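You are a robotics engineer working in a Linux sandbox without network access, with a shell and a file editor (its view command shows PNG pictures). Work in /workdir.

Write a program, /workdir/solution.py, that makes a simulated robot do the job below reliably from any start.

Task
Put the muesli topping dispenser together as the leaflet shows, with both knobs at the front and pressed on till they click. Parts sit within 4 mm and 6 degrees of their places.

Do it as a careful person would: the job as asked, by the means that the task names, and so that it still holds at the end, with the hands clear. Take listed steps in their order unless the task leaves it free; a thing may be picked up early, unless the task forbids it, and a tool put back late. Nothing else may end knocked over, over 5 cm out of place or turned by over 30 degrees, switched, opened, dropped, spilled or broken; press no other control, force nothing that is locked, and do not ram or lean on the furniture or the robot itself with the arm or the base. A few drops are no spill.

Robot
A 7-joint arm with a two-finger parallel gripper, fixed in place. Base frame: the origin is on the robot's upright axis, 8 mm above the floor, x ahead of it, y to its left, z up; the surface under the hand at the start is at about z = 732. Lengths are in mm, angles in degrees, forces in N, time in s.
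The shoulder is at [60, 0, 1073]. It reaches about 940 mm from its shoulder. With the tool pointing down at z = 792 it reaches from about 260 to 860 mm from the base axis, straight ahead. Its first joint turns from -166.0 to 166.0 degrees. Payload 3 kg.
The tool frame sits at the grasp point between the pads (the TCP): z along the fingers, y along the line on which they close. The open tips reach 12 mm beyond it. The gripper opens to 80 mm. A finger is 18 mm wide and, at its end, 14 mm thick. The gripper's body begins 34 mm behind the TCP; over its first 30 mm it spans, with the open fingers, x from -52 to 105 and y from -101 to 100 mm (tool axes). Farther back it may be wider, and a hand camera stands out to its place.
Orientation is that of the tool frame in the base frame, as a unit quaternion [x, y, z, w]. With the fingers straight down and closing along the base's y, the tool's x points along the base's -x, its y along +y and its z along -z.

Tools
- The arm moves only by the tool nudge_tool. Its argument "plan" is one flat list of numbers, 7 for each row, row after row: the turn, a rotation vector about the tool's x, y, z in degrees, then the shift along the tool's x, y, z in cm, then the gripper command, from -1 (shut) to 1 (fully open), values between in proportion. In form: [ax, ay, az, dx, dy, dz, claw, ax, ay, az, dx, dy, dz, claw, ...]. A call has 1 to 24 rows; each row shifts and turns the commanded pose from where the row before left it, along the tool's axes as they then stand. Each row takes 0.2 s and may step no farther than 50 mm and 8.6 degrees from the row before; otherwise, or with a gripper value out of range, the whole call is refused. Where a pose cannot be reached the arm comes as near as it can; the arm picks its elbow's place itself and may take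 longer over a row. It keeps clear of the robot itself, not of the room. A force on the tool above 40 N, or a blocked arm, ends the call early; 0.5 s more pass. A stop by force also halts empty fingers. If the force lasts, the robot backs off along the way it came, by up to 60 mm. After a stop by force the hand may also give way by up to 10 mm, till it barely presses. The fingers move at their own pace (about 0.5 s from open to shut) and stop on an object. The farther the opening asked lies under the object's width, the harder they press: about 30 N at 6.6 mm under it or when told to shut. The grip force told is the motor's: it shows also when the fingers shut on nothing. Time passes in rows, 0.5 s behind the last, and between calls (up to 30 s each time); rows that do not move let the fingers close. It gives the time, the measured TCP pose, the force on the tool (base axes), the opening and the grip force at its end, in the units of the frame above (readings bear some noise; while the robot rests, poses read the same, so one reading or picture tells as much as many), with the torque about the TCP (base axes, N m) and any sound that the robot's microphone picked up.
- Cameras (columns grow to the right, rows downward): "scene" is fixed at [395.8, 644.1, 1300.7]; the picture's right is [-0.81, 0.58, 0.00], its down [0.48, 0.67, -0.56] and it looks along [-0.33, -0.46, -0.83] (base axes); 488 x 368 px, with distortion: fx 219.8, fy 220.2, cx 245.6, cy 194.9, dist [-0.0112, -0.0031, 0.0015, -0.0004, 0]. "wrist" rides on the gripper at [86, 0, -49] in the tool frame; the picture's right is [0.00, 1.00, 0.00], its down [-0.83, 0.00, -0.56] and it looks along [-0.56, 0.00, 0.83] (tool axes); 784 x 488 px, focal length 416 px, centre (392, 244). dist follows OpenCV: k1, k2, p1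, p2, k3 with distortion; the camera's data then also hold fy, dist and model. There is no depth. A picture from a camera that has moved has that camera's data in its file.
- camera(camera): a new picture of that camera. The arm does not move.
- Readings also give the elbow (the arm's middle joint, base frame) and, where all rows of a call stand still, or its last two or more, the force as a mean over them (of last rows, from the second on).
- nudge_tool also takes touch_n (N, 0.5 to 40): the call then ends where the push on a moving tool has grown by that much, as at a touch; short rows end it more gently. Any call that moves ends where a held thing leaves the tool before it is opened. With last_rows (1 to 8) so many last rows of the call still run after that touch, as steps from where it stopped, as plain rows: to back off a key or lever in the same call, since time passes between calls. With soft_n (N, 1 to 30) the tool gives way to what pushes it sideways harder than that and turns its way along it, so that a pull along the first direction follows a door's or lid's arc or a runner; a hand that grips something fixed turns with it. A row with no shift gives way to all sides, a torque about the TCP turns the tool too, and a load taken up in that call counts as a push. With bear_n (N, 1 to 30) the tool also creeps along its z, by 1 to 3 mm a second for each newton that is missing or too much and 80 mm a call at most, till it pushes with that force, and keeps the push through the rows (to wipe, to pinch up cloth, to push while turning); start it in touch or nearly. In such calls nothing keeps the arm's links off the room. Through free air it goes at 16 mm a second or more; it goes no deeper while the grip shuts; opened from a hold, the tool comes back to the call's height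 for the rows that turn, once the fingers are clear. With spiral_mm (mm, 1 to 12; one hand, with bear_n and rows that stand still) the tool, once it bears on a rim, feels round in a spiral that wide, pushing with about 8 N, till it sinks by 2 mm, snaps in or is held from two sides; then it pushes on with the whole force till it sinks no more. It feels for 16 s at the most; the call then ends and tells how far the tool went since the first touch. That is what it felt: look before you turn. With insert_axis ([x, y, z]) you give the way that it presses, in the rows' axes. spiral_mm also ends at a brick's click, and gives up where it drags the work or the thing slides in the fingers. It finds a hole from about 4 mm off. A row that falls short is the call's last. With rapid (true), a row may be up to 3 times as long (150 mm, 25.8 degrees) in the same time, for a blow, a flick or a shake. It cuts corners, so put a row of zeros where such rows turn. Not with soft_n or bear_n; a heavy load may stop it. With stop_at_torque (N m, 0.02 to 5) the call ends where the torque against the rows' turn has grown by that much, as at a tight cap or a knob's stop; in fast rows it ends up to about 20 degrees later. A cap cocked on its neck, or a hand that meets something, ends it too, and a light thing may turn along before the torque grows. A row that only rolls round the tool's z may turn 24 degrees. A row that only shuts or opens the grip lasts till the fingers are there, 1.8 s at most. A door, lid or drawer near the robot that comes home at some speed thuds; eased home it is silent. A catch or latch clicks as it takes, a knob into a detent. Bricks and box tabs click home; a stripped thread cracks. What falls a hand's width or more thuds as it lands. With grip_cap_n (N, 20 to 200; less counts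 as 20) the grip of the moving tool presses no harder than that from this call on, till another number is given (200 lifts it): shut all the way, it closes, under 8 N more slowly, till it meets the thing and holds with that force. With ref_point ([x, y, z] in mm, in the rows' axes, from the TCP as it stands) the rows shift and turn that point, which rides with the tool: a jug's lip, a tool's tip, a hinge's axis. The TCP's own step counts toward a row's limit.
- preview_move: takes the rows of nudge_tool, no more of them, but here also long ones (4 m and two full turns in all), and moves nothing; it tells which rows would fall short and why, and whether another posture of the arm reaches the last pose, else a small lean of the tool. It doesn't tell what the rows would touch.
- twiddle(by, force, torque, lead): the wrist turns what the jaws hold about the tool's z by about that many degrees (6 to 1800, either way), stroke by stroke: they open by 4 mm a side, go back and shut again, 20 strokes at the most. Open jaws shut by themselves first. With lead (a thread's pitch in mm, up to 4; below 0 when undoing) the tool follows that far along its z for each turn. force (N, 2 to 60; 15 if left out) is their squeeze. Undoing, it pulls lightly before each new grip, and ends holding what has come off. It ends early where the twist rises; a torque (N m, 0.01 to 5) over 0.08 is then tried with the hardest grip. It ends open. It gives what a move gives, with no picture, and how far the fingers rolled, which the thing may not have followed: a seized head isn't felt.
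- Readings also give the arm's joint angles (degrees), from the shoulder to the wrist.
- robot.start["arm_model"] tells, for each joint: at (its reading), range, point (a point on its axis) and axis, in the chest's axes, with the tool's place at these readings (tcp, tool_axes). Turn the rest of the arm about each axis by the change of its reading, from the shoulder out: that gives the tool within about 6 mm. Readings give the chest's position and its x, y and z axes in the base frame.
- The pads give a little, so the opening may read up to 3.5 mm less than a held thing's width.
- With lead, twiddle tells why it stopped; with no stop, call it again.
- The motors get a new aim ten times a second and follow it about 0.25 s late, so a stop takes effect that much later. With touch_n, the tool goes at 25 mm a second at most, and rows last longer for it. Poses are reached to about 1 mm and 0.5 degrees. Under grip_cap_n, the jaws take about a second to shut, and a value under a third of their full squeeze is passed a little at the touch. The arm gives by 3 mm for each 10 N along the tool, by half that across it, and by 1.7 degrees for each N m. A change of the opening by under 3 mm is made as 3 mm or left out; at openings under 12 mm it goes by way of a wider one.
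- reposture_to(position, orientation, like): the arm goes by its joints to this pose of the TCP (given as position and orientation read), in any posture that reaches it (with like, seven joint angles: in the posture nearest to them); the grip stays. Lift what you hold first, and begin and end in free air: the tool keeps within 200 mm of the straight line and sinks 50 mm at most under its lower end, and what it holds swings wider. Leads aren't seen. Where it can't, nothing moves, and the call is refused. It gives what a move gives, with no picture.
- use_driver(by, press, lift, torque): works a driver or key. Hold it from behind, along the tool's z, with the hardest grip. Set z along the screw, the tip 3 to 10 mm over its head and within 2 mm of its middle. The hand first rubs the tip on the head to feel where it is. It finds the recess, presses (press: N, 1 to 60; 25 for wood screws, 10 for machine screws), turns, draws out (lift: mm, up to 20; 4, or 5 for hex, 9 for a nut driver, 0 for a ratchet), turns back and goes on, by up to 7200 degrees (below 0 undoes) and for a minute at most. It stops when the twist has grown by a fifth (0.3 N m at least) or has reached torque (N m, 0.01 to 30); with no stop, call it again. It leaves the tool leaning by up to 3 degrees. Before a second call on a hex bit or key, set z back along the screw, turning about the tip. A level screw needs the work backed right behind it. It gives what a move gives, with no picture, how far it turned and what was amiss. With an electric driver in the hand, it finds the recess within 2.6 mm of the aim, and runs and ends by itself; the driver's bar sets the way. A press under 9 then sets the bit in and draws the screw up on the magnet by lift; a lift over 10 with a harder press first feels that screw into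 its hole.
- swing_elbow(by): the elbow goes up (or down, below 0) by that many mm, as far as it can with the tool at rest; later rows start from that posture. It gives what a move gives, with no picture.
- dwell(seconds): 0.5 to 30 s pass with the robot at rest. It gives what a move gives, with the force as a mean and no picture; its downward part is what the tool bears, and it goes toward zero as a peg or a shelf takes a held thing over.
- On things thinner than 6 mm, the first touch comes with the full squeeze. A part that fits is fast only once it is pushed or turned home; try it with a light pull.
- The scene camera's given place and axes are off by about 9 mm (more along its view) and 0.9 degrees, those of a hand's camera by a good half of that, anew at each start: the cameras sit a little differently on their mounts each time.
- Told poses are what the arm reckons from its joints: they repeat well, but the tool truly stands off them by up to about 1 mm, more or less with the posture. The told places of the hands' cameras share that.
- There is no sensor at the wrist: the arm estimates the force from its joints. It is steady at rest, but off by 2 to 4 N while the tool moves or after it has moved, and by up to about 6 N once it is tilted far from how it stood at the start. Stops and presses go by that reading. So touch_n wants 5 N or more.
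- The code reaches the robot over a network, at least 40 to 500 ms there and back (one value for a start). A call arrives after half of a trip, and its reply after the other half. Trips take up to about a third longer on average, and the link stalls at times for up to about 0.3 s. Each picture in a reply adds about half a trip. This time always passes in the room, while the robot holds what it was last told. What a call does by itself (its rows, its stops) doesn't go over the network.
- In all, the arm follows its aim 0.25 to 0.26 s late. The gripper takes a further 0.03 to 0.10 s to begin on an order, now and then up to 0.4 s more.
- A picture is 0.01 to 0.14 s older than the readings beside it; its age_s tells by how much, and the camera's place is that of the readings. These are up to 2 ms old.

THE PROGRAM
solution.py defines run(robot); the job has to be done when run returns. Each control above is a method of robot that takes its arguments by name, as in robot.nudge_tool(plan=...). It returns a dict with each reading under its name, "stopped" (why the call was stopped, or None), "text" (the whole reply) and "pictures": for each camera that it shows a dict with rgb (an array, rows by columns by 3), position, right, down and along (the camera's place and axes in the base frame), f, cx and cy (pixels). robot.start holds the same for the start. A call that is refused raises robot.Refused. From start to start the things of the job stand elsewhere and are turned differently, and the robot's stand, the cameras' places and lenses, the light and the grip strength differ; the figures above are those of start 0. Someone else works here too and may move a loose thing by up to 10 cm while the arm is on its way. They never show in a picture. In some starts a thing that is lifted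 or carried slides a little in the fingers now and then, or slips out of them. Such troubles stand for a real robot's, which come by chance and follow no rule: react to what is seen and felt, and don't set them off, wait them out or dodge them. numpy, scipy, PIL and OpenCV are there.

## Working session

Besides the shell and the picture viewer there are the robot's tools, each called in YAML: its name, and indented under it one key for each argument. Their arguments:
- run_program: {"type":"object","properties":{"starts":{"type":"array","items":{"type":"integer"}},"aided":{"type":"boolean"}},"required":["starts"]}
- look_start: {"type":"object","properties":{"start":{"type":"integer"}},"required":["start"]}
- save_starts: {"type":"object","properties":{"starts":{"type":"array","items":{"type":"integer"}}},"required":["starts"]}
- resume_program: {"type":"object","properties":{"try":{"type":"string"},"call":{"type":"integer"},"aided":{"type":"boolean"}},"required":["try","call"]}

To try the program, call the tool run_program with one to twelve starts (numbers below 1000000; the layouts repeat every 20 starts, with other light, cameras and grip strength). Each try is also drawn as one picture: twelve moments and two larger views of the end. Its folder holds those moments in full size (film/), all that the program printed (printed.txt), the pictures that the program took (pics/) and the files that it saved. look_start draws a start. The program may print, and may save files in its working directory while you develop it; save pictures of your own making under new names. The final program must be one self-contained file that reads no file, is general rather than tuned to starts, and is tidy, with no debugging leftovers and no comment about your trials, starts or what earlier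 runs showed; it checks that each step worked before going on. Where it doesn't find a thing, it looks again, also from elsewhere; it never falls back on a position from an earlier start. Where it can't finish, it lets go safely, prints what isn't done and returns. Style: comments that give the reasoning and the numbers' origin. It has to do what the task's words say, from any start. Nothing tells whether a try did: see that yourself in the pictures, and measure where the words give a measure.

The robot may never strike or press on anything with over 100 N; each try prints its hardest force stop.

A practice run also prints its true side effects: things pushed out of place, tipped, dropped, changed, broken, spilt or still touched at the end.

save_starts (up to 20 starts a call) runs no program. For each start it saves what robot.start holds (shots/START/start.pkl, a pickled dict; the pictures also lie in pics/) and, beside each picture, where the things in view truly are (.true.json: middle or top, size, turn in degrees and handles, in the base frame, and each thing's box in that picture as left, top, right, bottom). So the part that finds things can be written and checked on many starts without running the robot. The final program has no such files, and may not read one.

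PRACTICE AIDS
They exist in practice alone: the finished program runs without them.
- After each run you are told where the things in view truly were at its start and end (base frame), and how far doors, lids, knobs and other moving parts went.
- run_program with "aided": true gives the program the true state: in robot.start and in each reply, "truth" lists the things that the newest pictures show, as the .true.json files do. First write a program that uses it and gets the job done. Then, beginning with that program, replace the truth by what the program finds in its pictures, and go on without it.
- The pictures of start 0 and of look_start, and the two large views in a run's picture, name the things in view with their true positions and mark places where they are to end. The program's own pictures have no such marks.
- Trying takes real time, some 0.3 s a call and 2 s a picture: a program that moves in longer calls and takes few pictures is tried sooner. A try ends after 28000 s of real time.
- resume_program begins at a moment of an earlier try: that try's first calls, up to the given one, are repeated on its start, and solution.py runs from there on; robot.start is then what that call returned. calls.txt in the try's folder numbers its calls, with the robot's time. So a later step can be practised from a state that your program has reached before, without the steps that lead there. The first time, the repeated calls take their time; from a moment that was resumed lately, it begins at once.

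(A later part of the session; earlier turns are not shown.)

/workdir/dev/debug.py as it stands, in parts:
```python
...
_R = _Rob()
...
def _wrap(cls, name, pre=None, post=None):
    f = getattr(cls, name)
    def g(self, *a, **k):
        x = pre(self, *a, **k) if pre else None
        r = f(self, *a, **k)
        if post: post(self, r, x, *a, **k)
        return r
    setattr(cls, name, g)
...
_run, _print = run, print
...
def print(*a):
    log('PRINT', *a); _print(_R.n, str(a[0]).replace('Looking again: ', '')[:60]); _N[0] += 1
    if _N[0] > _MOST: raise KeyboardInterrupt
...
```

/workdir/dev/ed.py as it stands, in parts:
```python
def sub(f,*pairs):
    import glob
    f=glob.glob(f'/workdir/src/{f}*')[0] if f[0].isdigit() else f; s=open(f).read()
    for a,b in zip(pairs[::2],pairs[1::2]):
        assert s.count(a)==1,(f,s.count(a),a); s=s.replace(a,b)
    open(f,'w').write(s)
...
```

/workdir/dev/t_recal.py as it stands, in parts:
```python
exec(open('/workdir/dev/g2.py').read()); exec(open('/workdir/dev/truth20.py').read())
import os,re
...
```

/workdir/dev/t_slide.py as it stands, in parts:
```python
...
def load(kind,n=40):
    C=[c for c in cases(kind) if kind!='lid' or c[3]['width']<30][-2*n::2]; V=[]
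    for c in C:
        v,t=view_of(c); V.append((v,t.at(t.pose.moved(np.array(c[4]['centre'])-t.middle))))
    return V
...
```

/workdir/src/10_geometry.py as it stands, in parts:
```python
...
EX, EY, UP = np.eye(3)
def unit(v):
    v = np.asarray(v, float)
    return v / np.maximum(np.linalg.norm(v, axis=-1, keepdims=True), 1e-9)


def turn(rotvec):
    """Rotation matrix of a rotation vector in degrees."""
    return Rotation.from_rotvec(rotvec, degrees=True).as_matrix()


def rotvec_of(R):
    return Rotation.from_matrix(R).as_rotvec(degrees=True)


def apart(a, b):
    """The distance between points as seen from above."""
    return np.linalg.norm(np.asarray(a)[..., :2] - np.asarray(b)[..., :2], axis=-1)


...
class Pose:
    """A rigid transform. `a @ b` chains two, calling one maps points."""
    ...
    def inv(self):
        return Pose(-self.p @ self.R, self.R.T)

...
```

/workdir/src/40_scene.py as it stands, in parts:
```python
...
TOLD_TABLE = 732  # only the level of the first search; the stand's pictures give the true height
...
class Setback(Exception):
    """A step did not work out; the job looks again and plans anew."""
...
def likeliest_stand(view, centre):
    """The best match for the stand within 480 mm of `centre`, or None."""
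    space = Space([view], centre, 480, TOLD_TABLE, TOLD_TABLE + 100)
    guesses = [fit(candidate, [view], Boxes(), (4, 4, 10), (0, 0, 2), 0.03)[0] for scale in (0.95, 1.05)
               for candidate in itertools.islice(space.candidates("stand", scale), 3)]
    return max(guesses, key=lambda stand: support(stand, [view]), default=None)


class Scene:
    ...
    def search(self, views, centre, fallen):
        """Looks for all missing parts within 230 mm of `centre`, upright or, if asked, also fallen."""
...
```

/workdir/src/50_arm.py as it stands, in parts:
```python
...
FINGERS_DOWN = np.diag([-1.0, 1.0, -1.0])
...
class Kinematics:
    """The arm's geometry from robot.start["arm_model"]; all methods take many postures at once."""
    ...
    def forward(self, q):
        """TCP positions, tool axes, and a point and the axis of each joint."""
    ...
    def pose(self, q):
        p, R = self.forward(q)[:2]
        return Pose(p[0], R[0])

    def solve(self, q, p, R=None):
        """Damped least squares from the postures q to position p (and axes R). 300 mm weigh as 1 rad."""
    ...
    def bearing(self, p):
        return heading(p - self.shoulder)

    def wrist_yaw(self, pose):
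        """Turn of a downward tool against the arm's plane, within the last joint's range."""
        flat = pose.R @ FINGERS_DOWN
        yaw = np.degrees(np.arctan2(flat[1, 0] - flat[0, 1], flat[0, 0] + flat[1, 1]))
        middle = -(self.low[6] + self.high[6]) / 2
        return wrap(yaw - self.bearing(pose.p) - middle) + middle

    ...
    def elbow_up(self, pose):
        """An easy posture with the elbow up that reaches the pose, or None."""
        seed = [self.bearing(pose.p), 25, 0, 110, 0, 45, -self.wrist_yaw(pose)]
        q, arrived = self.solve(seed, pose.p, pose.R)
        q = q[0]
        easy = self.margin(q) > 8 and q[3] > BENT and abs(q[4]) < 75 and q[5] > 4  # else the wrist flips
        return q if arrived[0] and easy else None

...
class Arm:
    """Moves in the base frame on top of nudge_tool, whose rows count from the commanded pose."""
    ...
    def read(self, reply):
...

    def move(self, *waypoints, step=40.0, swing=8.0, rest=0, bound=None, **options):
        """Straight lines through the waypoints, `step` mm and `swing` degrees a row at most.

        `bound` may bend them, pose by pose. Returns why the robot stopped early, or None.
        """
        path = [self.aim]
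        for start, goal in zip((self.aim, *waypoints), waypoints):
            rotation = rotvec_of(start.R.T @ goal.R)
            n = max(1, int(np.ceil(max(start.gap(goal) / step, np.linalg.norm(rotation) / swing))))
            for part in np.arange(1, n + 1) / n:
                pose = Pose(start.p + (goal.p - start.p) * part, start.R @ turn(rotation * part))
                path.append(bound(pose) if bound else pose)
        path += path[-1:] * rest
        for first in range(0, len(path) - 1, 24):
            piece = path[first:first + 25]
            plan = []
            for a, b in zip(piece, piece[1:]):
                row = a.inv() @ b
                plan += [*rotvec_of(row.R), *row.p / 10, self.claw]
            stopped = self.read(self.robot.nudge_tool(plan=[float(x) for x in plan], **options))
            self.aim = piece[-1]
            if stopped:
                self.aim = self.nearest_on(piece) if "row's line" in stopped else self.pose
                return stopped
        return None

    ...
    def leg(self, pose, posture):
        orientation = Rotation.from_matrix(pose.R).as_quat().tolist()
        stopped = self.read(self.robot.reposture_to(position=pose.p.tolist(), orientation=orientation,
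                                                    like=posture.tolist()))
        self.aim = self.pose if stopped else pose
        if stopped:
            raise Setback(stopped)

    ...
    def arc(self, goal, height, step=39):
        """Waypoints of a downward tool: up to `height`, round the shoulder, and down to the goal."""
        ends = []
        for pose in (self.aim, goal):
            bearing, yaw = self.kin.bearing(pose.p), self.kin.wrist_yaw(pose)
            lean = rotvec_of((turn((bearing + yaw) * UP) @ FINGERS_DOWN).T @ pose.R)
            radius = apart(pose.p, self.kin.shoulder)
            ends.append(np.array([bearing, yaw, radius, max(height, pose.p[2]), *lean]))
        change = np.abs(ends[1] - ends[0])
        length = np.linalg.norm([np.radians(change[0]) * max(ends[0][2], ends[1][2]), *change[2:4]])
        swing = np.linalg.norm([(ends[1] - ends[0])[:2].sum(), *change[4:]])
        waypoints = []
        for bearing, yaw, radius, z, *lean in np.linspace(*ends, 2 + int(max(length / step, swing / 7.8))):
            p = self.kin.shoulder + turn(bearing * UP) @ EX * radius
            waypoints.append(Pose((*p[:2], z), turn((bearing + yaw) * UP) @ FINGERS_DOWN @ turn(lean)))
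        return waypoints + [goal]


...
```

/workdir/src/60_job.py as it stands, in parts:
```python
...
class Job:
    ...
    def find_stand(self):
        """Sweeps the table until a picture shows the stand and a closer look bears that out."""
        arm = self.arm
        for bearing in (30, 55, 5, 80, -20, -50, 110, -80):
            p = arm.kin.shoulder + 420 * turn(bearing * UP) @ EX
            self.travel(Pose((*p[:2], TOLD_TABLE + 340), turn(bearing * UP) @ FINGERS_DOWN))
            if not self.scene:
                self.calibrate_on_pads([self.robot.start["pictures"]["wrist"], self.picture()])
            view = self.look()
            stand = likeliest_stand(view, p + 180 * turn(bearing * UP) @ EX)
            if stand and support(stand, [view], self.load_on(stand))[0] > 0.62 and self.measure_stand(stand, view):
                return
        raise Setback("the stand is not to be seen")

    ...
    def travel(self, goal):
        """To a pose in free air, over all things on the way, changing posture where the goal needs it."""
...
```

View /tmp/a.png

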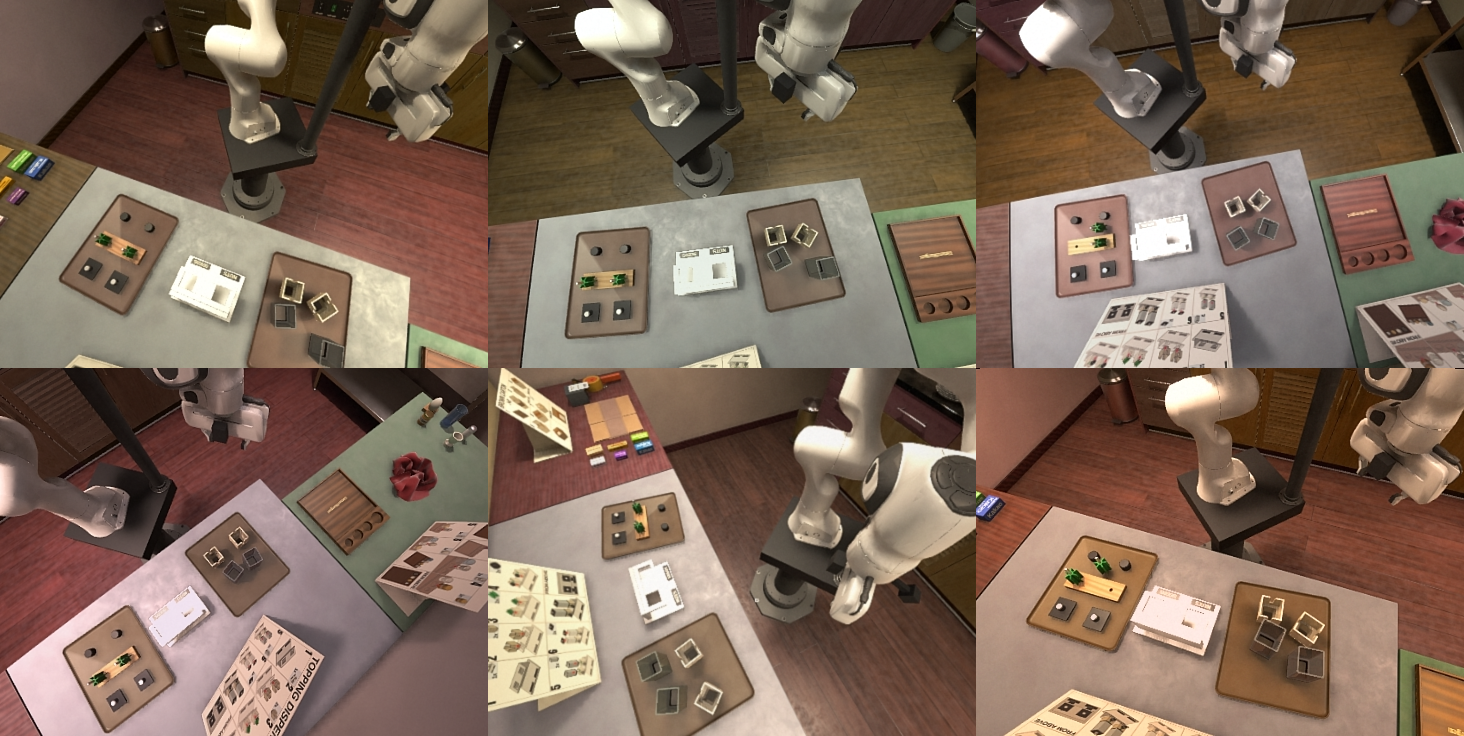

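```bash
cd /workdir && cat > /tmp/m.py <<'E'
import pickle,numpy as np,glob
for f in ('10_geometry','20_shape','30_vision','40_scene','50_arm'): exec(open(f'/workdir/src/{f}.py').read())
np.set_printoptions(suppress=True,precision=0,linewidth=200)
obs={22051:((308,153),(357,0)),11:((244,110),(236,0)),14:((217,92),(199,0)),18:((160,117),(80,0)),500001:((316,132),(354,0))}
A=np.zeros((3,3));b=np.zeros(3)
for s,(a,t) in obs.items():
    c=pickle.load(open(f'shots/{s}/start.pkl','rb'))['pictures']['scene']; h,w=c['rgb'].shape[:2]
    def ray(u): return unit(np.array(c['right'])*(u[0]*w/488-c['cx'])/c['f']+np.array(c['down'])*(u[1]*h/368-c['cy'])/c['f']+np.array(c['along']))
    r=ray(a); P=np.eye(3)-np.outer(r,r); A+=P; b+=P@c['position']
    p=np.array(c['position']); foot=p+r*(740-p[2])/r[2]; r2=ray(t); print(s,foot,p+r2*(foot[1]-p[1])/r2[1])
print(np.linalg.solve(A,b))
for s in (22051,11,14,18,2,9,10,500001,500011,500014,500016,500017,500008):
    d=pickle.load(open(f'shots/{s}/start.pkl','rb')); k=Kinematics(d); P=k.forward(d['joint angles'])[2][0]; print(s,d['pictures']['scene']['position'],P[3],P[5])
d=pickle.load(open(f'shots/22051/start.pkl','rb')); k=Kinematics(d); P=k.forward([ -4.8,-98.1,52.9,127.7,72.2,123.7,38.1])[2][0]; print(P[3],P[5])
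E
python3 /tmp/m.py; grep -l "REACH" runs/04[5-9]*/log.txt | head -30; for d in runs/04[5-9]_* runs/050_*; do head -3 $d/log.txt | grep -H --label=$d -E "^ +[1-3] " | cut -c1-220; done
```

```text
22051 [-138.  205.  740.] [ -96.  205. 1245.]
11 [-160.  207.  740.] [-139.  207. 1137.]
14 [-144.  210.  740.] [-151.  210. 1073.]
18 [-159.  151.  740.] [-173.  151. 1151.]
500001 [-154.  173.  740.] [-136.  173. 1170.]
[-114.  231.  806.]
22051 [ 218.  643. 1472.] [ -93. -101. 1344.] [-166.  284. 1324.]
11 [ 218.  647. 1476.] [ -27.    7. 1388.] [ -77.  390. 1320.]
14 [ 218.  649. 1472.] [  24.   48. 1394.] [-124.  365. 1215.]
18 [ 218.  649. 1474.] [  18.   86. 1385.] [-144.  416. 1246.]
2 [  53.  645. 1474.] [  45.  -59. 1394.] [ -54.  293. 1252.]
9 [ 397.  647. 1472.] [  22.  -22. 1397.] [ -60.  317. 1216.]
10 [ 219.  497. 1464.] [   2.   17. 1394.] [  16.  394. 1282.]
500001 [ 397.  644. 1467.] [  21.   -2. 1397.] [ -84.  355. 1273.]
500011 [  55.  503. 1477.] [   1.  -41. 1392.] [ -56.  330. 1279.]
500014 [ 220.  497. 1473.] [ -29.   26. 1386.] [ -38.  386. 1230.]
500016 [ 398.  645. 1474.] [ -17.  -37. 1388.] [  -3.  339. 1275.]
500017 [  51.  643. 1477.] [  -8.  -78. 1383.] [  32.  286. 1241.]
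500008 [ 222.  648. 1477.] [  59.   75. 1391.] [  52.  455. 1290.]
[-253.   92. 1078.] [ -93.  362. 1313.]
runs/045_start100/log.txt
runs/045_start101/log.txt
runs/045_start102/log.txt
runs/045_start107/log.txt
runs/046_start111/log.txt
runs/046_start114/log.txt
runs/046_start119/log.txt
runs/047_start120/log.txt
runs/047_start121/log.txt
runs/047_start122/log.txt
runs/047_start127/log.txt
runs/047_start128/log.txt
runs/048_start10039/log.txt
runs/048_start2031/log.txt
runs/048_start5034/log.txt
runs/049_start11040/log.txt
runs/049_start12041/log.txt
runs/049_start13042/log.txt
runs/049_start18047/log.txt
runs/049_start19048/log.txt
runs/050_start22051:  1 STOP REACH n: row 5 (row 5: the arm would meet the robot's body; short by 25.0 mm and 1.0 degrees) [  2.9 -92.2  55.3 127.8  68.8 118.2  44.9] [ -57.3  418.7 1109.1]
runs/050_start22051:  1 PRINT Looking again: out of reach.
runs/050_start22051:  3 STOP REACH n: row 2 (row 2: the arm would meet the robot's body; short by 8.0 mm and 0.0 degrees) [ -4.8 -98.1  52.9 127.7  72.2 123.7  38.1] [ -29.2  424.9 1106.5]
```

```bash
cd /workdir && cat build.sh && cat > /tmp/p.py <<'E'

def run(robot):
    np.set_printoptions(suppress=True,precision=0,linewidth=200)
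    arm=Arm(robot); k=arm.kin
    p = k.shoulder + 420 * turn(30 * UP) @ EX
    goal=Pose((*p[:2], TOLD_TABLE + 340), turn(30 * UP) @ FINGERS_DOWN)
    def prev(way):
        plan=[]
        for a,b in zip([arm.aim]+way,way):
            r=a.inv()@b; plan+=[*rotvec_of(r.R),*r.p/10,1]
        return robot.preview_move(plan=[float(x) for x in plan])['text'][:330]
    for h in (1072,1150,1200,1250,1300):
        print(h,prev(arm.arc(goal,h)[:24]))
    print(k.elbow_up(arm.pose),k.elbow_up(goal))
    for b in (30,60,80,100):
        p = k.shoulder + 420 * turn(b * UP) @ EX
        g=Pose((*p[:2], arm.pose.p[2]), turn(30 * UP) @ FINGERS_DOWN)
        try:
            arm.leg(g,k.elbow_up(g)); print('ok',b,arm.joints); break
        except robot.Refused as e: print(b,str(e)[:200])
E
./build.sh /tmp/p.py
```

```text
#!/bin/bash
cd /workdir; cat src/*.py "$@" > solution.py; python3 -m py_compile solution.py && wc -l solution.py
1935 solution.py
```

run_program:
  starts: [22051]
  aided: true

```text
start 22051: the program ran to its end; ended at 1 s after 9 calls; force stops 0; side effects: none; picture: runs/052_start22051/film.png
truly, at the start (base frame, mm): cream chute middle [15.0, 736.0, 788.0], turned -76.0 degrees; green paddle wheel middle [546.0, 448.0, 798.0], turned -37.0 degrees; clear hopper middle [49.0, 833.0, 808.0], turned -30.0 degrees; hopper lid middle [602.0, 523.0, 768.0], turned -37.0 degrees; cream chute middle [85.0, 674.0, 788.0], turned -30.0 degrees; green paddle wheel middle [627.0, 387.0, 798.0], turned -37.0 degrees; clear hopper middle [132.0, 726.0, 808.0], turned -16.0 degrees; hopper lid middle [683.0, 463.0, 768.0], turned -37.0 degrees; black knob middle [490.0, 372.0, 764.0], turned 143.0 degrees; black knob middle [571.0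, 312.0, 764.0], turned 143.0 degrees
truly, at the end (base frame, mm): cream chute middle [15.0, 736.0, 788.0], turned -76.0 degrees; green paddle wheel middle [546.0, 448.0, 798.0], turned -37.0 degrees; clear hopper middle [49.0, 833.0, 808.0], turned -30.0 degrees; hopper lid middle [602.0, 523.0, 768.0], turned -37.0 degrees; cream chute middle [85.0, 674.0, 788.0], turned -30.0 degrees; green paddle wheel middle [627.0, 387.0, 798.0], turned -37.0 degrees; clear hopper middle [132.0, 726.0, 808.0], turned -16.0 degrees; hopper lid middle [683.0, 463.0, 768.0], turned -37.0 degrees; black knob middle [490.0, 372.0, 764.0], turned 143.0 degrees; black knob middle [571.0, 312.0, 764.0], turned 143.0 degrees
1072 would fall short: row 5, 6, 7, 8, 9, 10, 11, 12, 13, 14, 15, 16, 17, 18, 19, 20 (row 5: the arm would meet the robot's body; short by 25.0 mm and 1.0 degrees; another posture of the arm reaches the last pose)
1150 would fall short: row 5, 6, 7, 8, 9, 10, 11, 12, 13, 14, 15, 16, 17, 18, 19, 20, 21 (row 5: the arm would meet the robot's body; short by 35.0 mm and 2.0 degrees; another posture of the arm reaches the last pose)
1200 would fall short: row 4, 5, 6, 7, 8, 9, 10, 11, 12, 13, 14, 15, 16, 17, 18, 19, 20, 21 (row 4: the arm would meet the robot's body; short by 12.0 mm and 1.0 degrees; another posture of the arm reaches the last pose)
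1250 would fall short: row 1, 4, 5, 6, 7, 8, 9, 10, 11, 12, 13, 14, 15, 16, 17, 18, 19, 20, 21 (row 1: the arm would meet the robot's body; short by 21.0 mm and 0.0 degrees; another posture of the arm reaches the last pose)
1300 would fall short: row 1, 2, 3, 4, 5, 6, 7, 8, 9, 10, 11, 12, 13, 14, 15, 16, 17, 18, 19, 20, 21 (row 1: the arm would meet the robot's body; short by 71.0 mm and 0.0 degrees; another posture of the arm reaches the last pose)
None [ 30. -22.  -0. 142.  -0.  60.   0.]
30 it found no way there; nothing moved
60 it found no way there; nothing moved
80 it found no way there; nothing moved
100 it found no way there; nothing moved
```

```bash
cd /workdir && cat > /tmp/p.py <<'E'

def run(robot):
    import re
    np.set_printoptions(suppress=True,precision=0,linewidth=200)
    arm=Arm(robot); k=arm.kin
    def at(b,r,z,yaw):
        p = k.shoulder + r * turn(b * UP) @ EX
        return Pose((*p[:2], z), turn(yaw * UP) @ FINGERS_DOWN)
    def prev(way):
        plan=[]
        for a,b in zip([arm.aim]+way,way):
            r=a.inv()@b; plan+=[*rotvec_of(r.R),*r.p/10,1]
        t=robot.preview_move(plan=[float(x) for x in plan])['text']
        return t[:100] if 'would fall' not in t else re.search(r'\(row (\d+)',t).group(1)+' last '+t.split(' (')[0].split()[-1]
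    b0=k.bearing(arm.pose.p)
    for yaw in (0,b0):
      for z in (1000,1117,1200):
        print(round(yaw),z,[prev([at(b,r,z,min(yaw,b)) for b in np.linspace(b0,30,8)]) for r in (250,330,440,550,680)])
E
./build.sh /tmp/p.py
```

```text
1933 solution.py
```

run_program:
  starts: [22051]
  aided: true

```text
start 22051: the program ran to its end; ended at 3 s after 30 calls; force stops 0; side effects: none; picture: runs/053_start22051/film.png
truly, at the start (base frame, mm): cream chute middle [15.0, 736.0, 788.0], turned -76.0 degrees; green paddle wheel middle [546.0, 448.0, 798.0], turned -37.0 degrees; clear hopper middle [49.0, 833.0, 808.0], turned -30.0 degrees; hopper lid middle [602.0, 523.0, 768.0], turned -37.0 degrees; cream chute middle [85.0, 674.0, 788.0], turned -30.0 degrees; green paddle wheel middle [627.0, 387.0, 798.0], turned -37.0 degrees; clear hopper middle [132.0, 726.0, 808.0], turned -16.0 degrees; hopper lid middle [683.0, 463.0, 768.0], turned -37.0 degrees; black knob middle [490.0, 372.0, 764.0], turned 143.0 degrees; black knob middle [571.0, 312.0, 764.0], turned 143.0 degrees
truly, at the end (base frame, mm): cream chute middle [15.0, 736.0, 788.0], turned -76.0 degrees; green paddle wheel middle [546.0, 448.0, 798.0], turned -37.0 degrees; clear hopper middle [49.0, 833.0, 808.0], turned -30.0 degrees; hopper lid middle [602.0, 523.0, 768.0], turned -37.0 degrees; cream chute middle [85.0, 674.0, 788.0], turned -30.0 degrees; green paddle wheel middle [627.0, 387.0, 798.0], turned -37.0 degrees; clear hopper middle [132.0, 726.0, 808.0], turned -16.0 degrees; hopper lid middle [683.0, 463.0, 768.0], turned -37.0 degrees; black knob middle [490.0, 372.0, 764.0], turned 143.0 degrees; black knob middle [571.0, 312.0,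 764.0], turned 143.0 degrees
0 1000 ['1 last 8', '1 last 8', '3 last 8', '3 last 8', '2 last 8']
0 1117 ['1 last 8', '1 last 8', '3 last 8', '3 last 8', '1 last 8']
0 1200 ['1 last 8', '1 last 8', '3 last 8', '2 last 8', '1 last 8']
122 1000 ['1 last 8', '1 last 8', '3 last 8', '3 last 8', '2 last 8']
122 1117 ['1 last 8', '1 last 8', '2 last 8', '3 last 8', '1 last 8']
122 1200 ['1 last 8', '1 last 8', '2 last 8', '2 last 8', '1 last 8']
```

```bash
cd /workdir && python3 - <<'E'
from PIL import Image
import pickle
d=pickle.load(open('shots/22051/start.pkl','rb'))
c=d['pictures']['scene']; print({k:v for k,v in c.items() if k!='rgb'}, c['rgb'].shape)
print(d['text'][:1500])
a=Image.fromarray(c['rgb']); b=Image.open('runs/050_start22051/film/01_6s.png'); w=Image.fromarray(d['pictures']['wrist']['rgb'])
M=Image.new('RGB',(1500,1050)); M.paste(a.resize((750,565)),(0,0)); M.paste(b.resize((750,565)),(750,0)); M.paste(w,(0,565)); M.save('/tmp/a.png')
E
```

```text
{'position': array([ 218.2,  642.6, 1471.5]), 'right': array([-0.9744,  0.2248,  0.    ]), 'down': array([ 0.2055,  0.8909, -0.405 ]), 'along': array([-0.091 , -0.3946, -0.9143]), 'f': 219.0, 'cx': 245.6, 'cy': 194.9, 'fy': 219.4, 'dist': array([-0.0112, -0.0031,  0.0015, -0.0004,  0.    ]), 'model': 'radial', 'age_s': 0.105} (368, 488, 3)
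t: 0.0
position: [-172.2, 372.6, 1117.0]
orientation: [-0.001, 1.0, 0.0, 0.0]
wrist_force: [0.0, 0.0, 0.0]
ft_torque: [0.0, 0.0, 0.0]
width: 80.0
gripper_force: 0.1
joint angles: [55.2, -40.6, 55.1, 131.7, 33.2, 76.9, 94.1]
elbow: [-91.8, -100.9, 1343.9]
chest position: [-0.1, -0.0, 1073.0]
chest axes: [[1.0, 0.0004, 0.0], [-0.0004, 1.0, 0.0], [0.0, 0.0, 1.0]]
```

View /tmp/a.png

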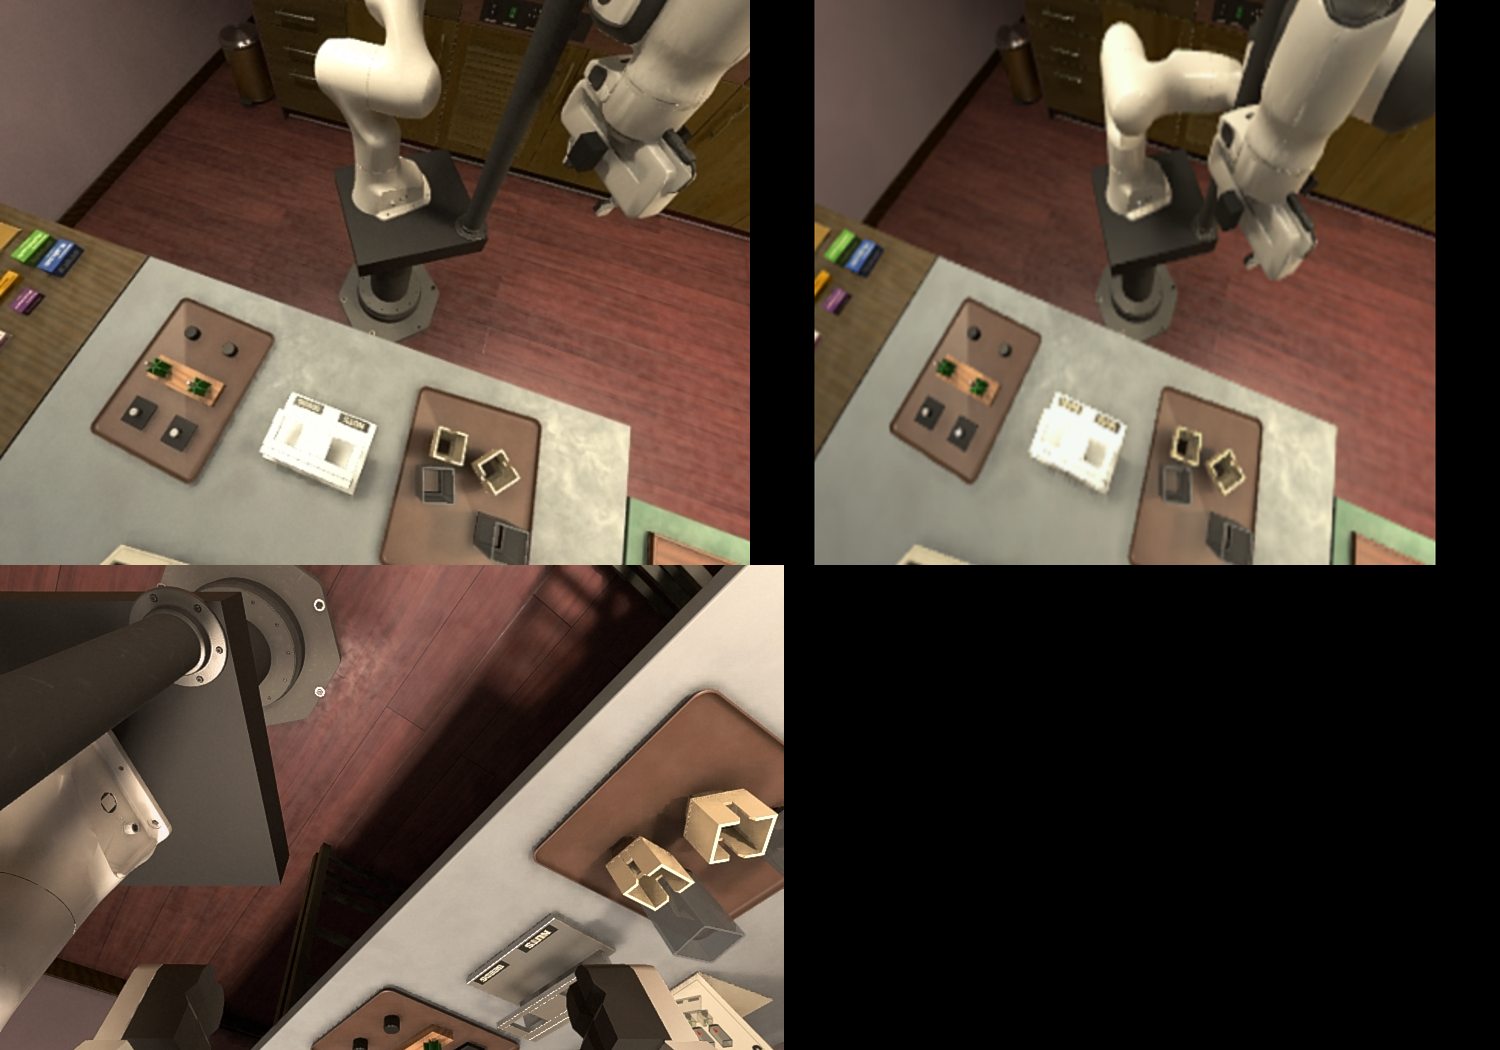

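```bash
cd /workdir && cat > /tmp/m.py <<'E'
import pickle,numpy as np,glob
from PIL import Image
for f in ('10_geometry','20_shape','30_vision','40_scene','50_arm'): exec(open(f'/workdir/src/{f}.py').read())
np.set_printoptions(suppress=True,precision=0,linewidth=200)
d=pickle.load(open(f'shots/22051/start.pkl','rb'))
def plane(c,a,b):
    def ray(u): return unit(np.array(c['right'])*(u[0]-c['cx'])/c['f']+np.array(c['down'])*(u[1]-c['cy'])/c['f']+np.array(c['along']))
    n=unit(np.cross(ray(a),ray(b))); return n,n@c['position'],ray(a),c['position']
k=488/750
A=plane(d['pictures']['scene'],np.array((472,228))*k,np.array((549,0))*k); B=plane(d['pictures']['wrist'],(180,72),(0,183))
for z in (740,900,1100,1300,1500): print(np.linalg.solve([A[0],B[0],UP],[A[1],B[1],z]), B[3]+B[2]*(z-B[3][2])/B[2][2])
fs=[0,3,4,5,6,7,8,9,10,12,13,15]
M=Image.new('RGB',(400*4,300*3))
for i,f in enumerate(fs):
    d=pickle.load(open(f'shots/{f}/start.pkl','rb')); M.paste(Image.fromarray(d['pictures']['scene']['rgb']).resize((400,300)),(i%4*400,i//4*300)); print(f,d['pictures']['scene']['position'])
M.save('/tmp/a.png')
E
python3 /tmp/m.py
```

```text
[-162.  155.  740.] [-168.  168.  740.]
[-155.  150.  900.] [-202.  245.  900.]
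[-146.  145. 1100.] [-245.  341. 1100.]
[-138.  139. 1300.] [-287.  438. 1300.]
[-129.  134. 1500.] [-329.  534. 1500.]
0 [ 396.  644. 1301.]
3 [ 398.  498. 1465.]
4 [  56.  646. 1468.]
5 [ 222.  644. 1304.]
6 [ 398.  644. 1320.]
7 [ 400.  647. 1302.]
8 [  58.  646. 1320.]
9 [ 397.  647. 1472.]
10 [ 219.  497. 1464.]
12 [ 223.  644. 1466.]
13 [ 221.  644. 1460.]
15 [ 226.  646. 1316.]
```

View /tmp/a.png

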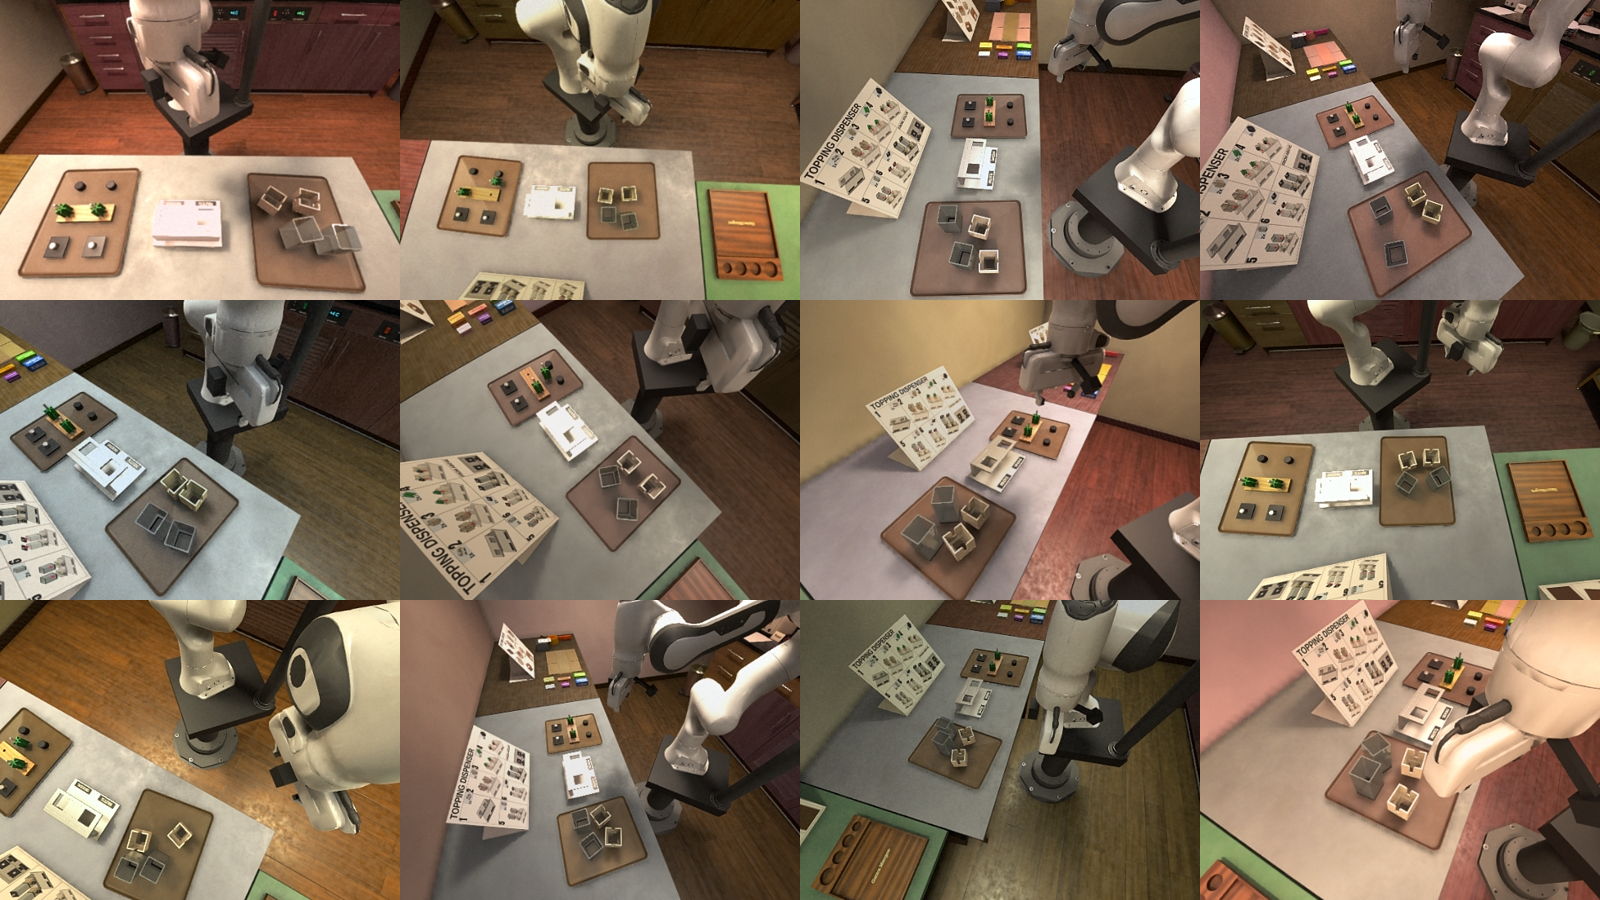

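```bash
cd /workdir && cat > /tmp/p.py <<'E'

def run(robot):
    import re
    np.set_printoptions(suppress=True,precision=0,linewidth=200)
    arm=Arm(robot); k=arm.kin
    def at(b,r,z):
        p = k.shoulder + r * turn(b * UP) @ EX
        return Pose((*p[:2], z), turn(b * UP) @ FINGERS_DOWN)
    def prev(way):
        plan=[]
        for a,b in zip([arm.aim]+way,way):
            r=a.inv()@b; plan+=[*rotvec_of(r.R),*r.p/10,1]
        try: t=robot.preview_move(plan=[float(x) for x in plan])['text']
        except robot.Refused as e: return str(e)[:60]
        return t[:30] if 'would fall' not in t else re.search(r'\(row (\d+: .{25})',t).group(1)+' last '+t.split(' (')[0].split()[-1]
    b0=k.bearing(arm.pose.p); r0=apart(arm.pose.p,k.shoulder); z0=arm.pose.p[2]
    for b in (150,165,180):
      for z in (1280,1400):
        print(b,z,[prev([at(b0,r0,z0),at((b+b0)/2,r0,z0),at(b,r0,z0),at(b,300,z),at(b,r,z)]+[at(x,r,z) for x in np.linspace(b,30,6)[1:]]+[at(30,420,1072)]) for r in (60,110,160)])
E
./build.sh /tmp/p.py
```

```text
1934 solution.py
```

run_program:
  starts: [22051]
  aided: true

```text
start 22051: the program ran to its end; ended at 2 s after 18 calls; force stops 0; side effects: none; picture: runs/054_start22051/film.png
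truly, at the start (base frame, mm): cream chute middle [15.0, 736.0, 788.0], turned -76.0 degrees; green paddle wheel middle [546.0, 448.0, 798.0], turned -37.0 degrees; clear hopper middle [49.0, 833.0, 808.0], turned -30.0 degrees; hopper lid middle [602.0, 523.0, 768.0], turned -37.0 degrees; cream chute middle [85.0, 674.0, 788.0], turned -30.0 degrees; green paddle wheel middle [627.0, 387.0, 798.0], turned -37.0 degrees; clear hopper middle [132.0, 726.0, 808.0], turned -16.0 degrees; hopper lid middle [683.0, 463.0, 768.0], turned -37.0 degrees; black knob middle [490.0, 372.0, 764.0], turned 143.0 degrees; black knob middle [571.0, 312.0, 764.0], turned 143.0 degrees
truly, at the end (base frame, mm): cream chute middle [15.0, 736.0, 788.0], turned -76.0 degrees; green paddle wheel middle [546.0, 448.0, 798.0], turned -37.0 degrees; clear hopper middle [49.0, 833.0, 808.0], turned -30.0 degrees; hopper lid middle [602.0, 523.0, 768.0], turned -37.0 degrees; cream chute middle [85.0, 674.0, 788.0], turned -30.0 degrees; green paddle wheel middle [627.0, 387.0, 798.0], turned -37.0 degrees; clear hopper middle [132.0, 726.0, 808.0], turned -16.0 degrees; hopper lid middle [683.0, 463.0, 768.0], turned -37.0 degrees; black knob middle [490.0, 372.0, 764.0], turned 143.0 degrees; black knob middle [571.0, 312.0, 764.0], turned 143.0 degrees
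150 1280 ['4: the arm would meet the ro last 11', '4: the arm would meet the ro last 11', '4: the arm would meet the ro last 11']
150 1400 ['4: the arm would meet the ro last 11', '4: the arm would meet the ro last 11', '4: the arm would meet the ro last 11']
165 1280 ['4: the arm would meet the ro last 11', '4: the arm would meet the ro last 11', '4: the arm would meet the ro last 11']
165 1400 ['4: the arm would meet the ro last 11', '4: the arm would meet the ro last 11', '4: the arm would meet the ro last 11']
180 1280 ['every row is in reach', 'every row is in reach', '6: the arm would meet the ro last 9']
180 1400 ['every row is in reach', 'every row is in reach', '6: the arm would meet the ro last 11']
```

save_starts:
  starts: [600011,600031,600051,600071,600091,600111,600131,600151,600171,600191,600211,600231,600251,600271,600291,600311,600331,600351,600371,600391]

```text
shots/600011: start.pkl, pics/000_scene.true.json, pics/000_wrist.true.json
shots/600031: start.pkl, pics/000_scene.true.json, pics/000_wrist.true.json
shots/600051: start.pkl, pics/000_scene.true.json, pics/000_wrist.true.json
shots/600071: start.pkl, pics/000_scene.true.json, pics/000_wrist.true.json
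shots/600091: start.pkl, pics/000_scene.true.json, pics/000_wrist.true.json
shots/600111: start.pkl, pics/000_scene.true.json, pics/000_wrist.true.json
shots/600131: start.pkl, pics/000_scene.true.json, pics/000_wrist.true.json
shots/600151: start.pkl, pics/000_scene.true.json, pics/000_wrist.true.json
shots/600171: start.pkl, pics/000_scene.true.json, pics/000_wrist.true.json
shots/600191: start.pkl, pics/000_scene.true.json, pics/000_wrist.true.json
shots/600211: start.pkl, pics/000_scene.true.json, pics/000_wrist.true.json
shots/600231: start.pkl, pics/000_scene.true.json, pics/000_wrist.true.json
shots/600251: start.pkl, pics/000_scene.true.json, pics/000_wrist.true.json
shots/600271: start.pkl, pics/000_scene.true.json, pics/000_wrist.true.json
shots/600291: start.pkl, pics/000_scene.true.json, pics/000_wrist.true.json
shots/600311: start.pkl, pics/000_scene.true.json, pics/000_wrist.true.json
shots/600331: start.pkl, pics/000_scene.true.json, pics/000_wrist.true.json
shots/600351: start.pkl, pics/000_scene.true.json, pics/000_wrist.true.json
shots/600371: start.pkl, pics/000_scene.true.json, pics/000_wrist.true.json
shots/600391: start.pkl, pics/000_scene.true.json, pics/000_wrist.true.json
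```

```bash
cd /workdir && cat > dev/starts.py <<'E'
import pickle,glob,numpy as np,sys
for f in sorted(glob.glob(f'/workdir/shots/{sys.argv[1]}/start.pkl'),key=lambda s:int(s.split('/')[-2])):
    d=pickle.load(open(f,'rb'))
    p=np.array(d['position']); b=round(np.degrees(np.arctan2(p[1],p[0]-60)))
    if b>float(sys.argv[2]): print(f.split('/')[-2],np.round(p),b,round(np.hypot(p[1],p[0]-60)),d['joint angles'],np.round(d['pictures']['scene']['position']))
E
python3 dev/starts.py '600*' -100
```

```text
600011 [ 109.  391. 1084.] 83 394 [76.9, -27.9, 5.4, 144.6, 3.0, 63.0, 80.5] [  54.  500. 1316.]
600031 [ 127.  372. 1055.] 80 378 [74.8, -29.2, 4.7, 150.1, 2.8, 59.0, 77.4] [  54.  500. 1316.]
600051 [ 359.  326. 1068.] 48 442 [47.4, -17.8, 0.1, 138.3, 0.0, 59.6, 47.4] [  56.  501. 1317.]
600071 [ -26.  491. 1083.] 100 499 [47.3, -13.9, 49.8, 126.6, 11.9, 63.0, 90.9] [ 218.  646. 1477.]
600091 [-200.  358. 1075.] 126 443 [57.5, -39.6, 59.8, 135.4, 35.6, 71.1, 97.3] [  48.  646. 1477.]
600111 [ 404.  284. 1082.] 40 446 [38.5, -18.0, 1.1, 136.4, 0.3, 61.6, 39.3] [ 220.  645. 1477.]
600131 [ 383.  344. 1102.] 47 472 [46.6, -14.3, 0.2, 129.7, 0.1, 64.6, 46.8] [  57.  501. 1318.]
600151 [  83.  376. 1045.] 86 377 [73.2, -29.4, 12.8, 151.3, 7.4, 57.7, 80.5] [  54.  500. 1316.]
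600171 [  32.  387. 1114.] 94 388 [65.0, -33.5, 25.3, 141.6, 14.6, 69.9, 81.3] [ 222.  647. 1476.]
600191 [-131.  478. 1038.] 112 514 [53.5, -6.6, 57.2, 127.8, 6.6, 56.0, 106.8] [ 218.  648. 1476.]
600211 [ 359.  430. 1080.] 55 523 [54.2, -4.5, 1.0, 122.5, 0.1, 62.0, 55.1] [  56.  503. 1317.]
600231 [ 207.  367. 1088.] 68 395 [66.1, -27.8, 1.9, 144.1, 1.0, 63.6, 67.4] [ 220.  499. 1316.]
600251 [ 140.  352. 1069.] 77 360 [70.0, -33.7, 6.7, 151.2, 4.3, 62.5, 73.7] [  54.  498. 1316.]
600271 [ 393.  285. 1046.] 41 438 [39.9, -17.2, 0.7, 141.2, 0.2, 56.0, 40.4] [  56.  500. 1317.]
600291 [ -57.  380. 1112.] 107 397 [83.8, -30.2, 20.4, 140.5, 10.9, 68.6, 97.6] [ 217.  647. 1477.]
600311 [ 409.  299. 1037.] 41 460 [39.6, -12.7, 0.9, 138.2, 0.2, 54.5, 40.4] [  53.  646. 1477.]
600331 [  25.  480. 1021.] 94 481 [52.7, -10.4, 40.6, 135.4, 8.4, 52.8, 87.8] [ 220.  650. 1476.]
600351 [ 363.  201. 1109.] 33 364 [39.4, -34.8, -5.1, 146.2, -3.2, 68.5, 36.4] [  53.  497. 1477.]
600371 [-199.  359. 1032.] 126 443 [58.0, -35.1, 63.2, 139.5, 35.2, 63.1, 98.6] [  48.  646. 1477.]
600391 [  16.  520. 1059.] 95 522 [71.3, -4.0, 23.1, 124.7, 1.8, 58.9, 93.4] [  52.  648. 1476.]
```

```bash
cd /workdir && cat dev/ed.py && python3 - <<'E'
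import sys; sys.path.insert(0,'/workdir/dev')
from ed import *
sub('50','''    def wrist_yaw(self, pose):
''','''    def polar(self, bearing, radius, z, yaw=0):
        """A downward pose at that bearing and distance from the shoulder. With no yaw the camera looks outwards."""
        p = self.shoulder + radius * turn(bearing * UP) @ EX
        return Pose((*p[:2], z), turn((bearing + yaw) * UP) @ FINGERS_DOWN)

    def wrist_yaw(self, pose):
''',
'''        waypoints = []
        for bearing, yaw, radius, z, *lean in np.linspace(*ends, 2 + int(max(length / step, swing / 7.8))):
            p = self.kin.shoulder + turn(bearing * UP) @ EX * radius
            waypoints.append(Pose((*p[:2], z), turn((bearing + yaw) * UP) @ FINGERS_DOWN @ turn(lean)))
        return waypoints + [goal]
''','''        way = np.linspace(*ends, 2 + int(max(length / step, swing / 7.8)))
        return [self.kin.polar(bearing, radius, z, yaw) @ Pose(R=turn(lean))
                for bearing, yaw, radius, z, *lean in way] + [goal]

    def unhook(self):
        """Frees an arm that is caught behind the scene camera's mast, 270 mm from the shoulder at a bearing of 145.

        The way out leads on round to the back, and from there over the shoulder, inside the mast.
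        """
        kin, p = self.kin, self.aim.p
        bearing, radius, high = kin.bearing(p), apart(p, kin.shoulder), kin.shoulder[2] + 220
        direct = self.plan([self.aim, kin.polar(60, radius, p[2])])
        if bearing > 100 and "fall short" in self.robot.preview_move(plan=direct)["text"]:
            way = [(b, radius, p[2]) for b in np.linspace(bearing, 185, 3)] + [(185, 300, high)]
            way += [(b, 85, high) for b in np.linspace(185, 30, 6)] + [(30, radius, p[2])]
            stopped = self.move(*itertools.starmap(kin.polar, way), step=25, rest=3)
            if stopped:
                raise Setback(stopped)
''',
'''            plan = []
            for a, b in zip(piece, piece[1:]):
                row = a.inv() @ b
                plan += [*rotvec_of(row.R), *row.p / 10, self.claw]
            stopped = self.read(self.robot.nudge_tool(plan=[float(x) for x in plan], **options))
''','''            stopped = self.read(self.robot.nudge_tool(plan=self.plan(piece), **options))
''',
'''    def move(self, *waypoints''','''    def plan(self, path):
        rows = (a.inv() @ b for a, b in zip(path, path[1:]))
        return [float(x) for row in rows for x in (*rotvec_of(row.R), *row.p / 10, self.claw)]

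    def move(self, *waypoints''')
sub('60','''        arm = self.arm
        for bearing in (30, 55, 5, 80, -20, -50, 110, -80):
            p = arm.kin.shoulder + 420 * turn(bearing * UP) @ EX
            self.travel(Pose((*p[:2], TOLD_TABLE + 340), turn(bearing * UP) @ FINGERS_DOWN))
''','''        self.arm.unhook()
        for bearing in (30, 55, 5, 80, -20, -50, 100, -80):
            self.travel(self.arm.kin.polar(bearing, 420, TOLD_TABLE + 340))
''','''likeliest_stand(view, p + 180 * turn(bearing * UP) @ EX)''','''likeliest_stand(view, self.arm.kin.polar(bearing, 600, TOLD_TABLE).p)''')
E
cat > /tmp/c.py <<'E'

_ms = Job.survey_tray
def _stop(self,*a):
    _print(self.arm.joints, _R.n); raise KeyboardInterrupt
Job.survey_tray=_stop
_wrap(Arm,'unhook',None,lambda s,*a:_print('unhook',_R.n,s.joints))
E
./build.sh dev/debug.py /tmp/c.py
```

```text
def sub(f,*pairs):
    import glob
    f=glob.glob(f'/workdir/src/{f}*')[0] if f[0].isdigit() else f; s=open(f).read()
    for a,b in zip(pairs[::2],pairs[1::2]):
        assert s.count(a)==1,(f,s.count(a),a); s=s.replace(a,b)
    open(f,'w').write(s)
def method(f,name,new):
    """replace the def `name` (up to the next def/class/comment at the same or lower indent)"""
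    import glob,re
    f=glob.glob(f'/workdir/src/{f}*')[0]; L=open(f).read().split('\n')
    I=[i for i,l in enumerate(L) if re.match(rf'\s*def {name}\(',l)]; assert len(I)==1,(name,I); i=I[0]; ind=len(L[i])-len(L[i].lstrip()); j=i+1
    while j<len(L) and (not L[j].strip() or len(L[j])-len(L[j].lstrip())>ind): j+=1
    while not L[j-1].strip(): j-=1
    new=new.strip('\n').split('\n') if new.strip() else []
    open(f,'w').write('\n'.join(L[:i]+new+L[j+(0 if new else 1):]))
2039 solution.py
```

save_starts:
  starts: [600000,600020,600040,600060,600080,600002,600022,600042,600062,600082,600014,600034,600054,600074,600094,600018,600038,600058,600078,600098]

```text
shots/600000: start.pkl, pics/000_scene.true.json, pics/000_wrist.true.json
shots/600020: start.pkl, pics/000_scene.true.json, pics/000_wrist.true.json
shots/600040: start.pkl, pics/000_scene.true.json, pics/000_wrist.true.json
shots/600060: start.pkl, pics/000_scene.true.json, pics/000_wrist.true.json
shots/600080: start.pkl, pics/000_scene.true.json, pics/000_wrist.true.json
shots/600002: start.pkl, pics/000_scene.true.json, pics/000_wrist.true.json
shots/600022: start.pkl, pics/000_scene.true.json, pics/000_wrist.true.json
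shots/600042: start.pkl, pics/000_scene.true.json, pics/000_wrist.true.json
shots/600062: start.pkl, pics/000_scene.true.json, pics/000_wrist.true.json
shots/600082: start.pkl, pics/000_scene.true.json, pics/000_wrist.true.json
shots/600014: start.pkl, pics/000_scene.true.json, pics/000_wrist.true.json
shots/600034: start.pkl, pics/000_scene.true.json, pics/000_wrist.true.json
shots/600054: start.pkl, pics/000_scene.true.json, pics/000_wrist.true.json
shots/600074: start.pkl, pics/000_scene.true.json, pics/000_wrist.true.json
shots/600094: start.pkl, pics/000_scene.true.json, pics/000_wrist.true.json
shots/600018: start.pkl, pics/000_scene.true.json, pics/000_wrist.true.json
shots/600038: start.pkl, pics/000_scene.true.json, pics/000_wrist.true.json
shots/600058: start.pkl, pics/000_scene.true.json, pics/000_wrist.true.json
shots/600078: start.pkl, pics/000_scene.true.json, pics/000_wrist.true.json
shots/600098: start.pkl, pics/000_scene.true.json, pics/000_wrist.true.json
```

```bash
cd /workdir && python3 dev/starts.py '600*' 100
```

```text
600020 [ -94.  455. 1058.] 109 480 [74.9, -12.6, 32.5, 132.5, 7.9, 58.4, 102.6] [ 396.  644. 1460.]
600040 [-181.  369. 1040.] 123 441 [54.6, -37.8, 62.9, 139.0, 36.9, 65.5, 94.3] [  48.  645. 1460.]
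600060 [-128.  370. 1101.] 117 415 [53.9, -43.8, 52.6, 137.1, 34.6, 75.9, 87.8] [  50.  498. 1459.]
600080 [-137.  486. 1020.] 112 524 [105.5, -0.6, 6.6, 127.3, 0.0, 53.4, 112.0] [ 396.  645. 1460.]
600091 [-200.  358. 1075.] 126 443 [57.5, -39.6, 59.8, 135.4, 35.6, 71.1, 97.3] [  48.  646. 1477.]
600191 [-131.  478. 1038.] 112 514 [53.5, -6.6, 57.2, 127.8, 6.6, 56.0, 106.8] [ 218.  648. 1476.]
600291 [ -57.  380. 1112.] 107 397 [83.8, -30.2, 20.4, 140.5, 10.9, 68.6, 97.6] [ 217.  647. 1477.]
600371 [-199.  359. 1032.] 126 443 [58.0, -35.1, 63.2, 139.5, 35.2, 63.1, 98.6] [  48.  646. 1477.]
```

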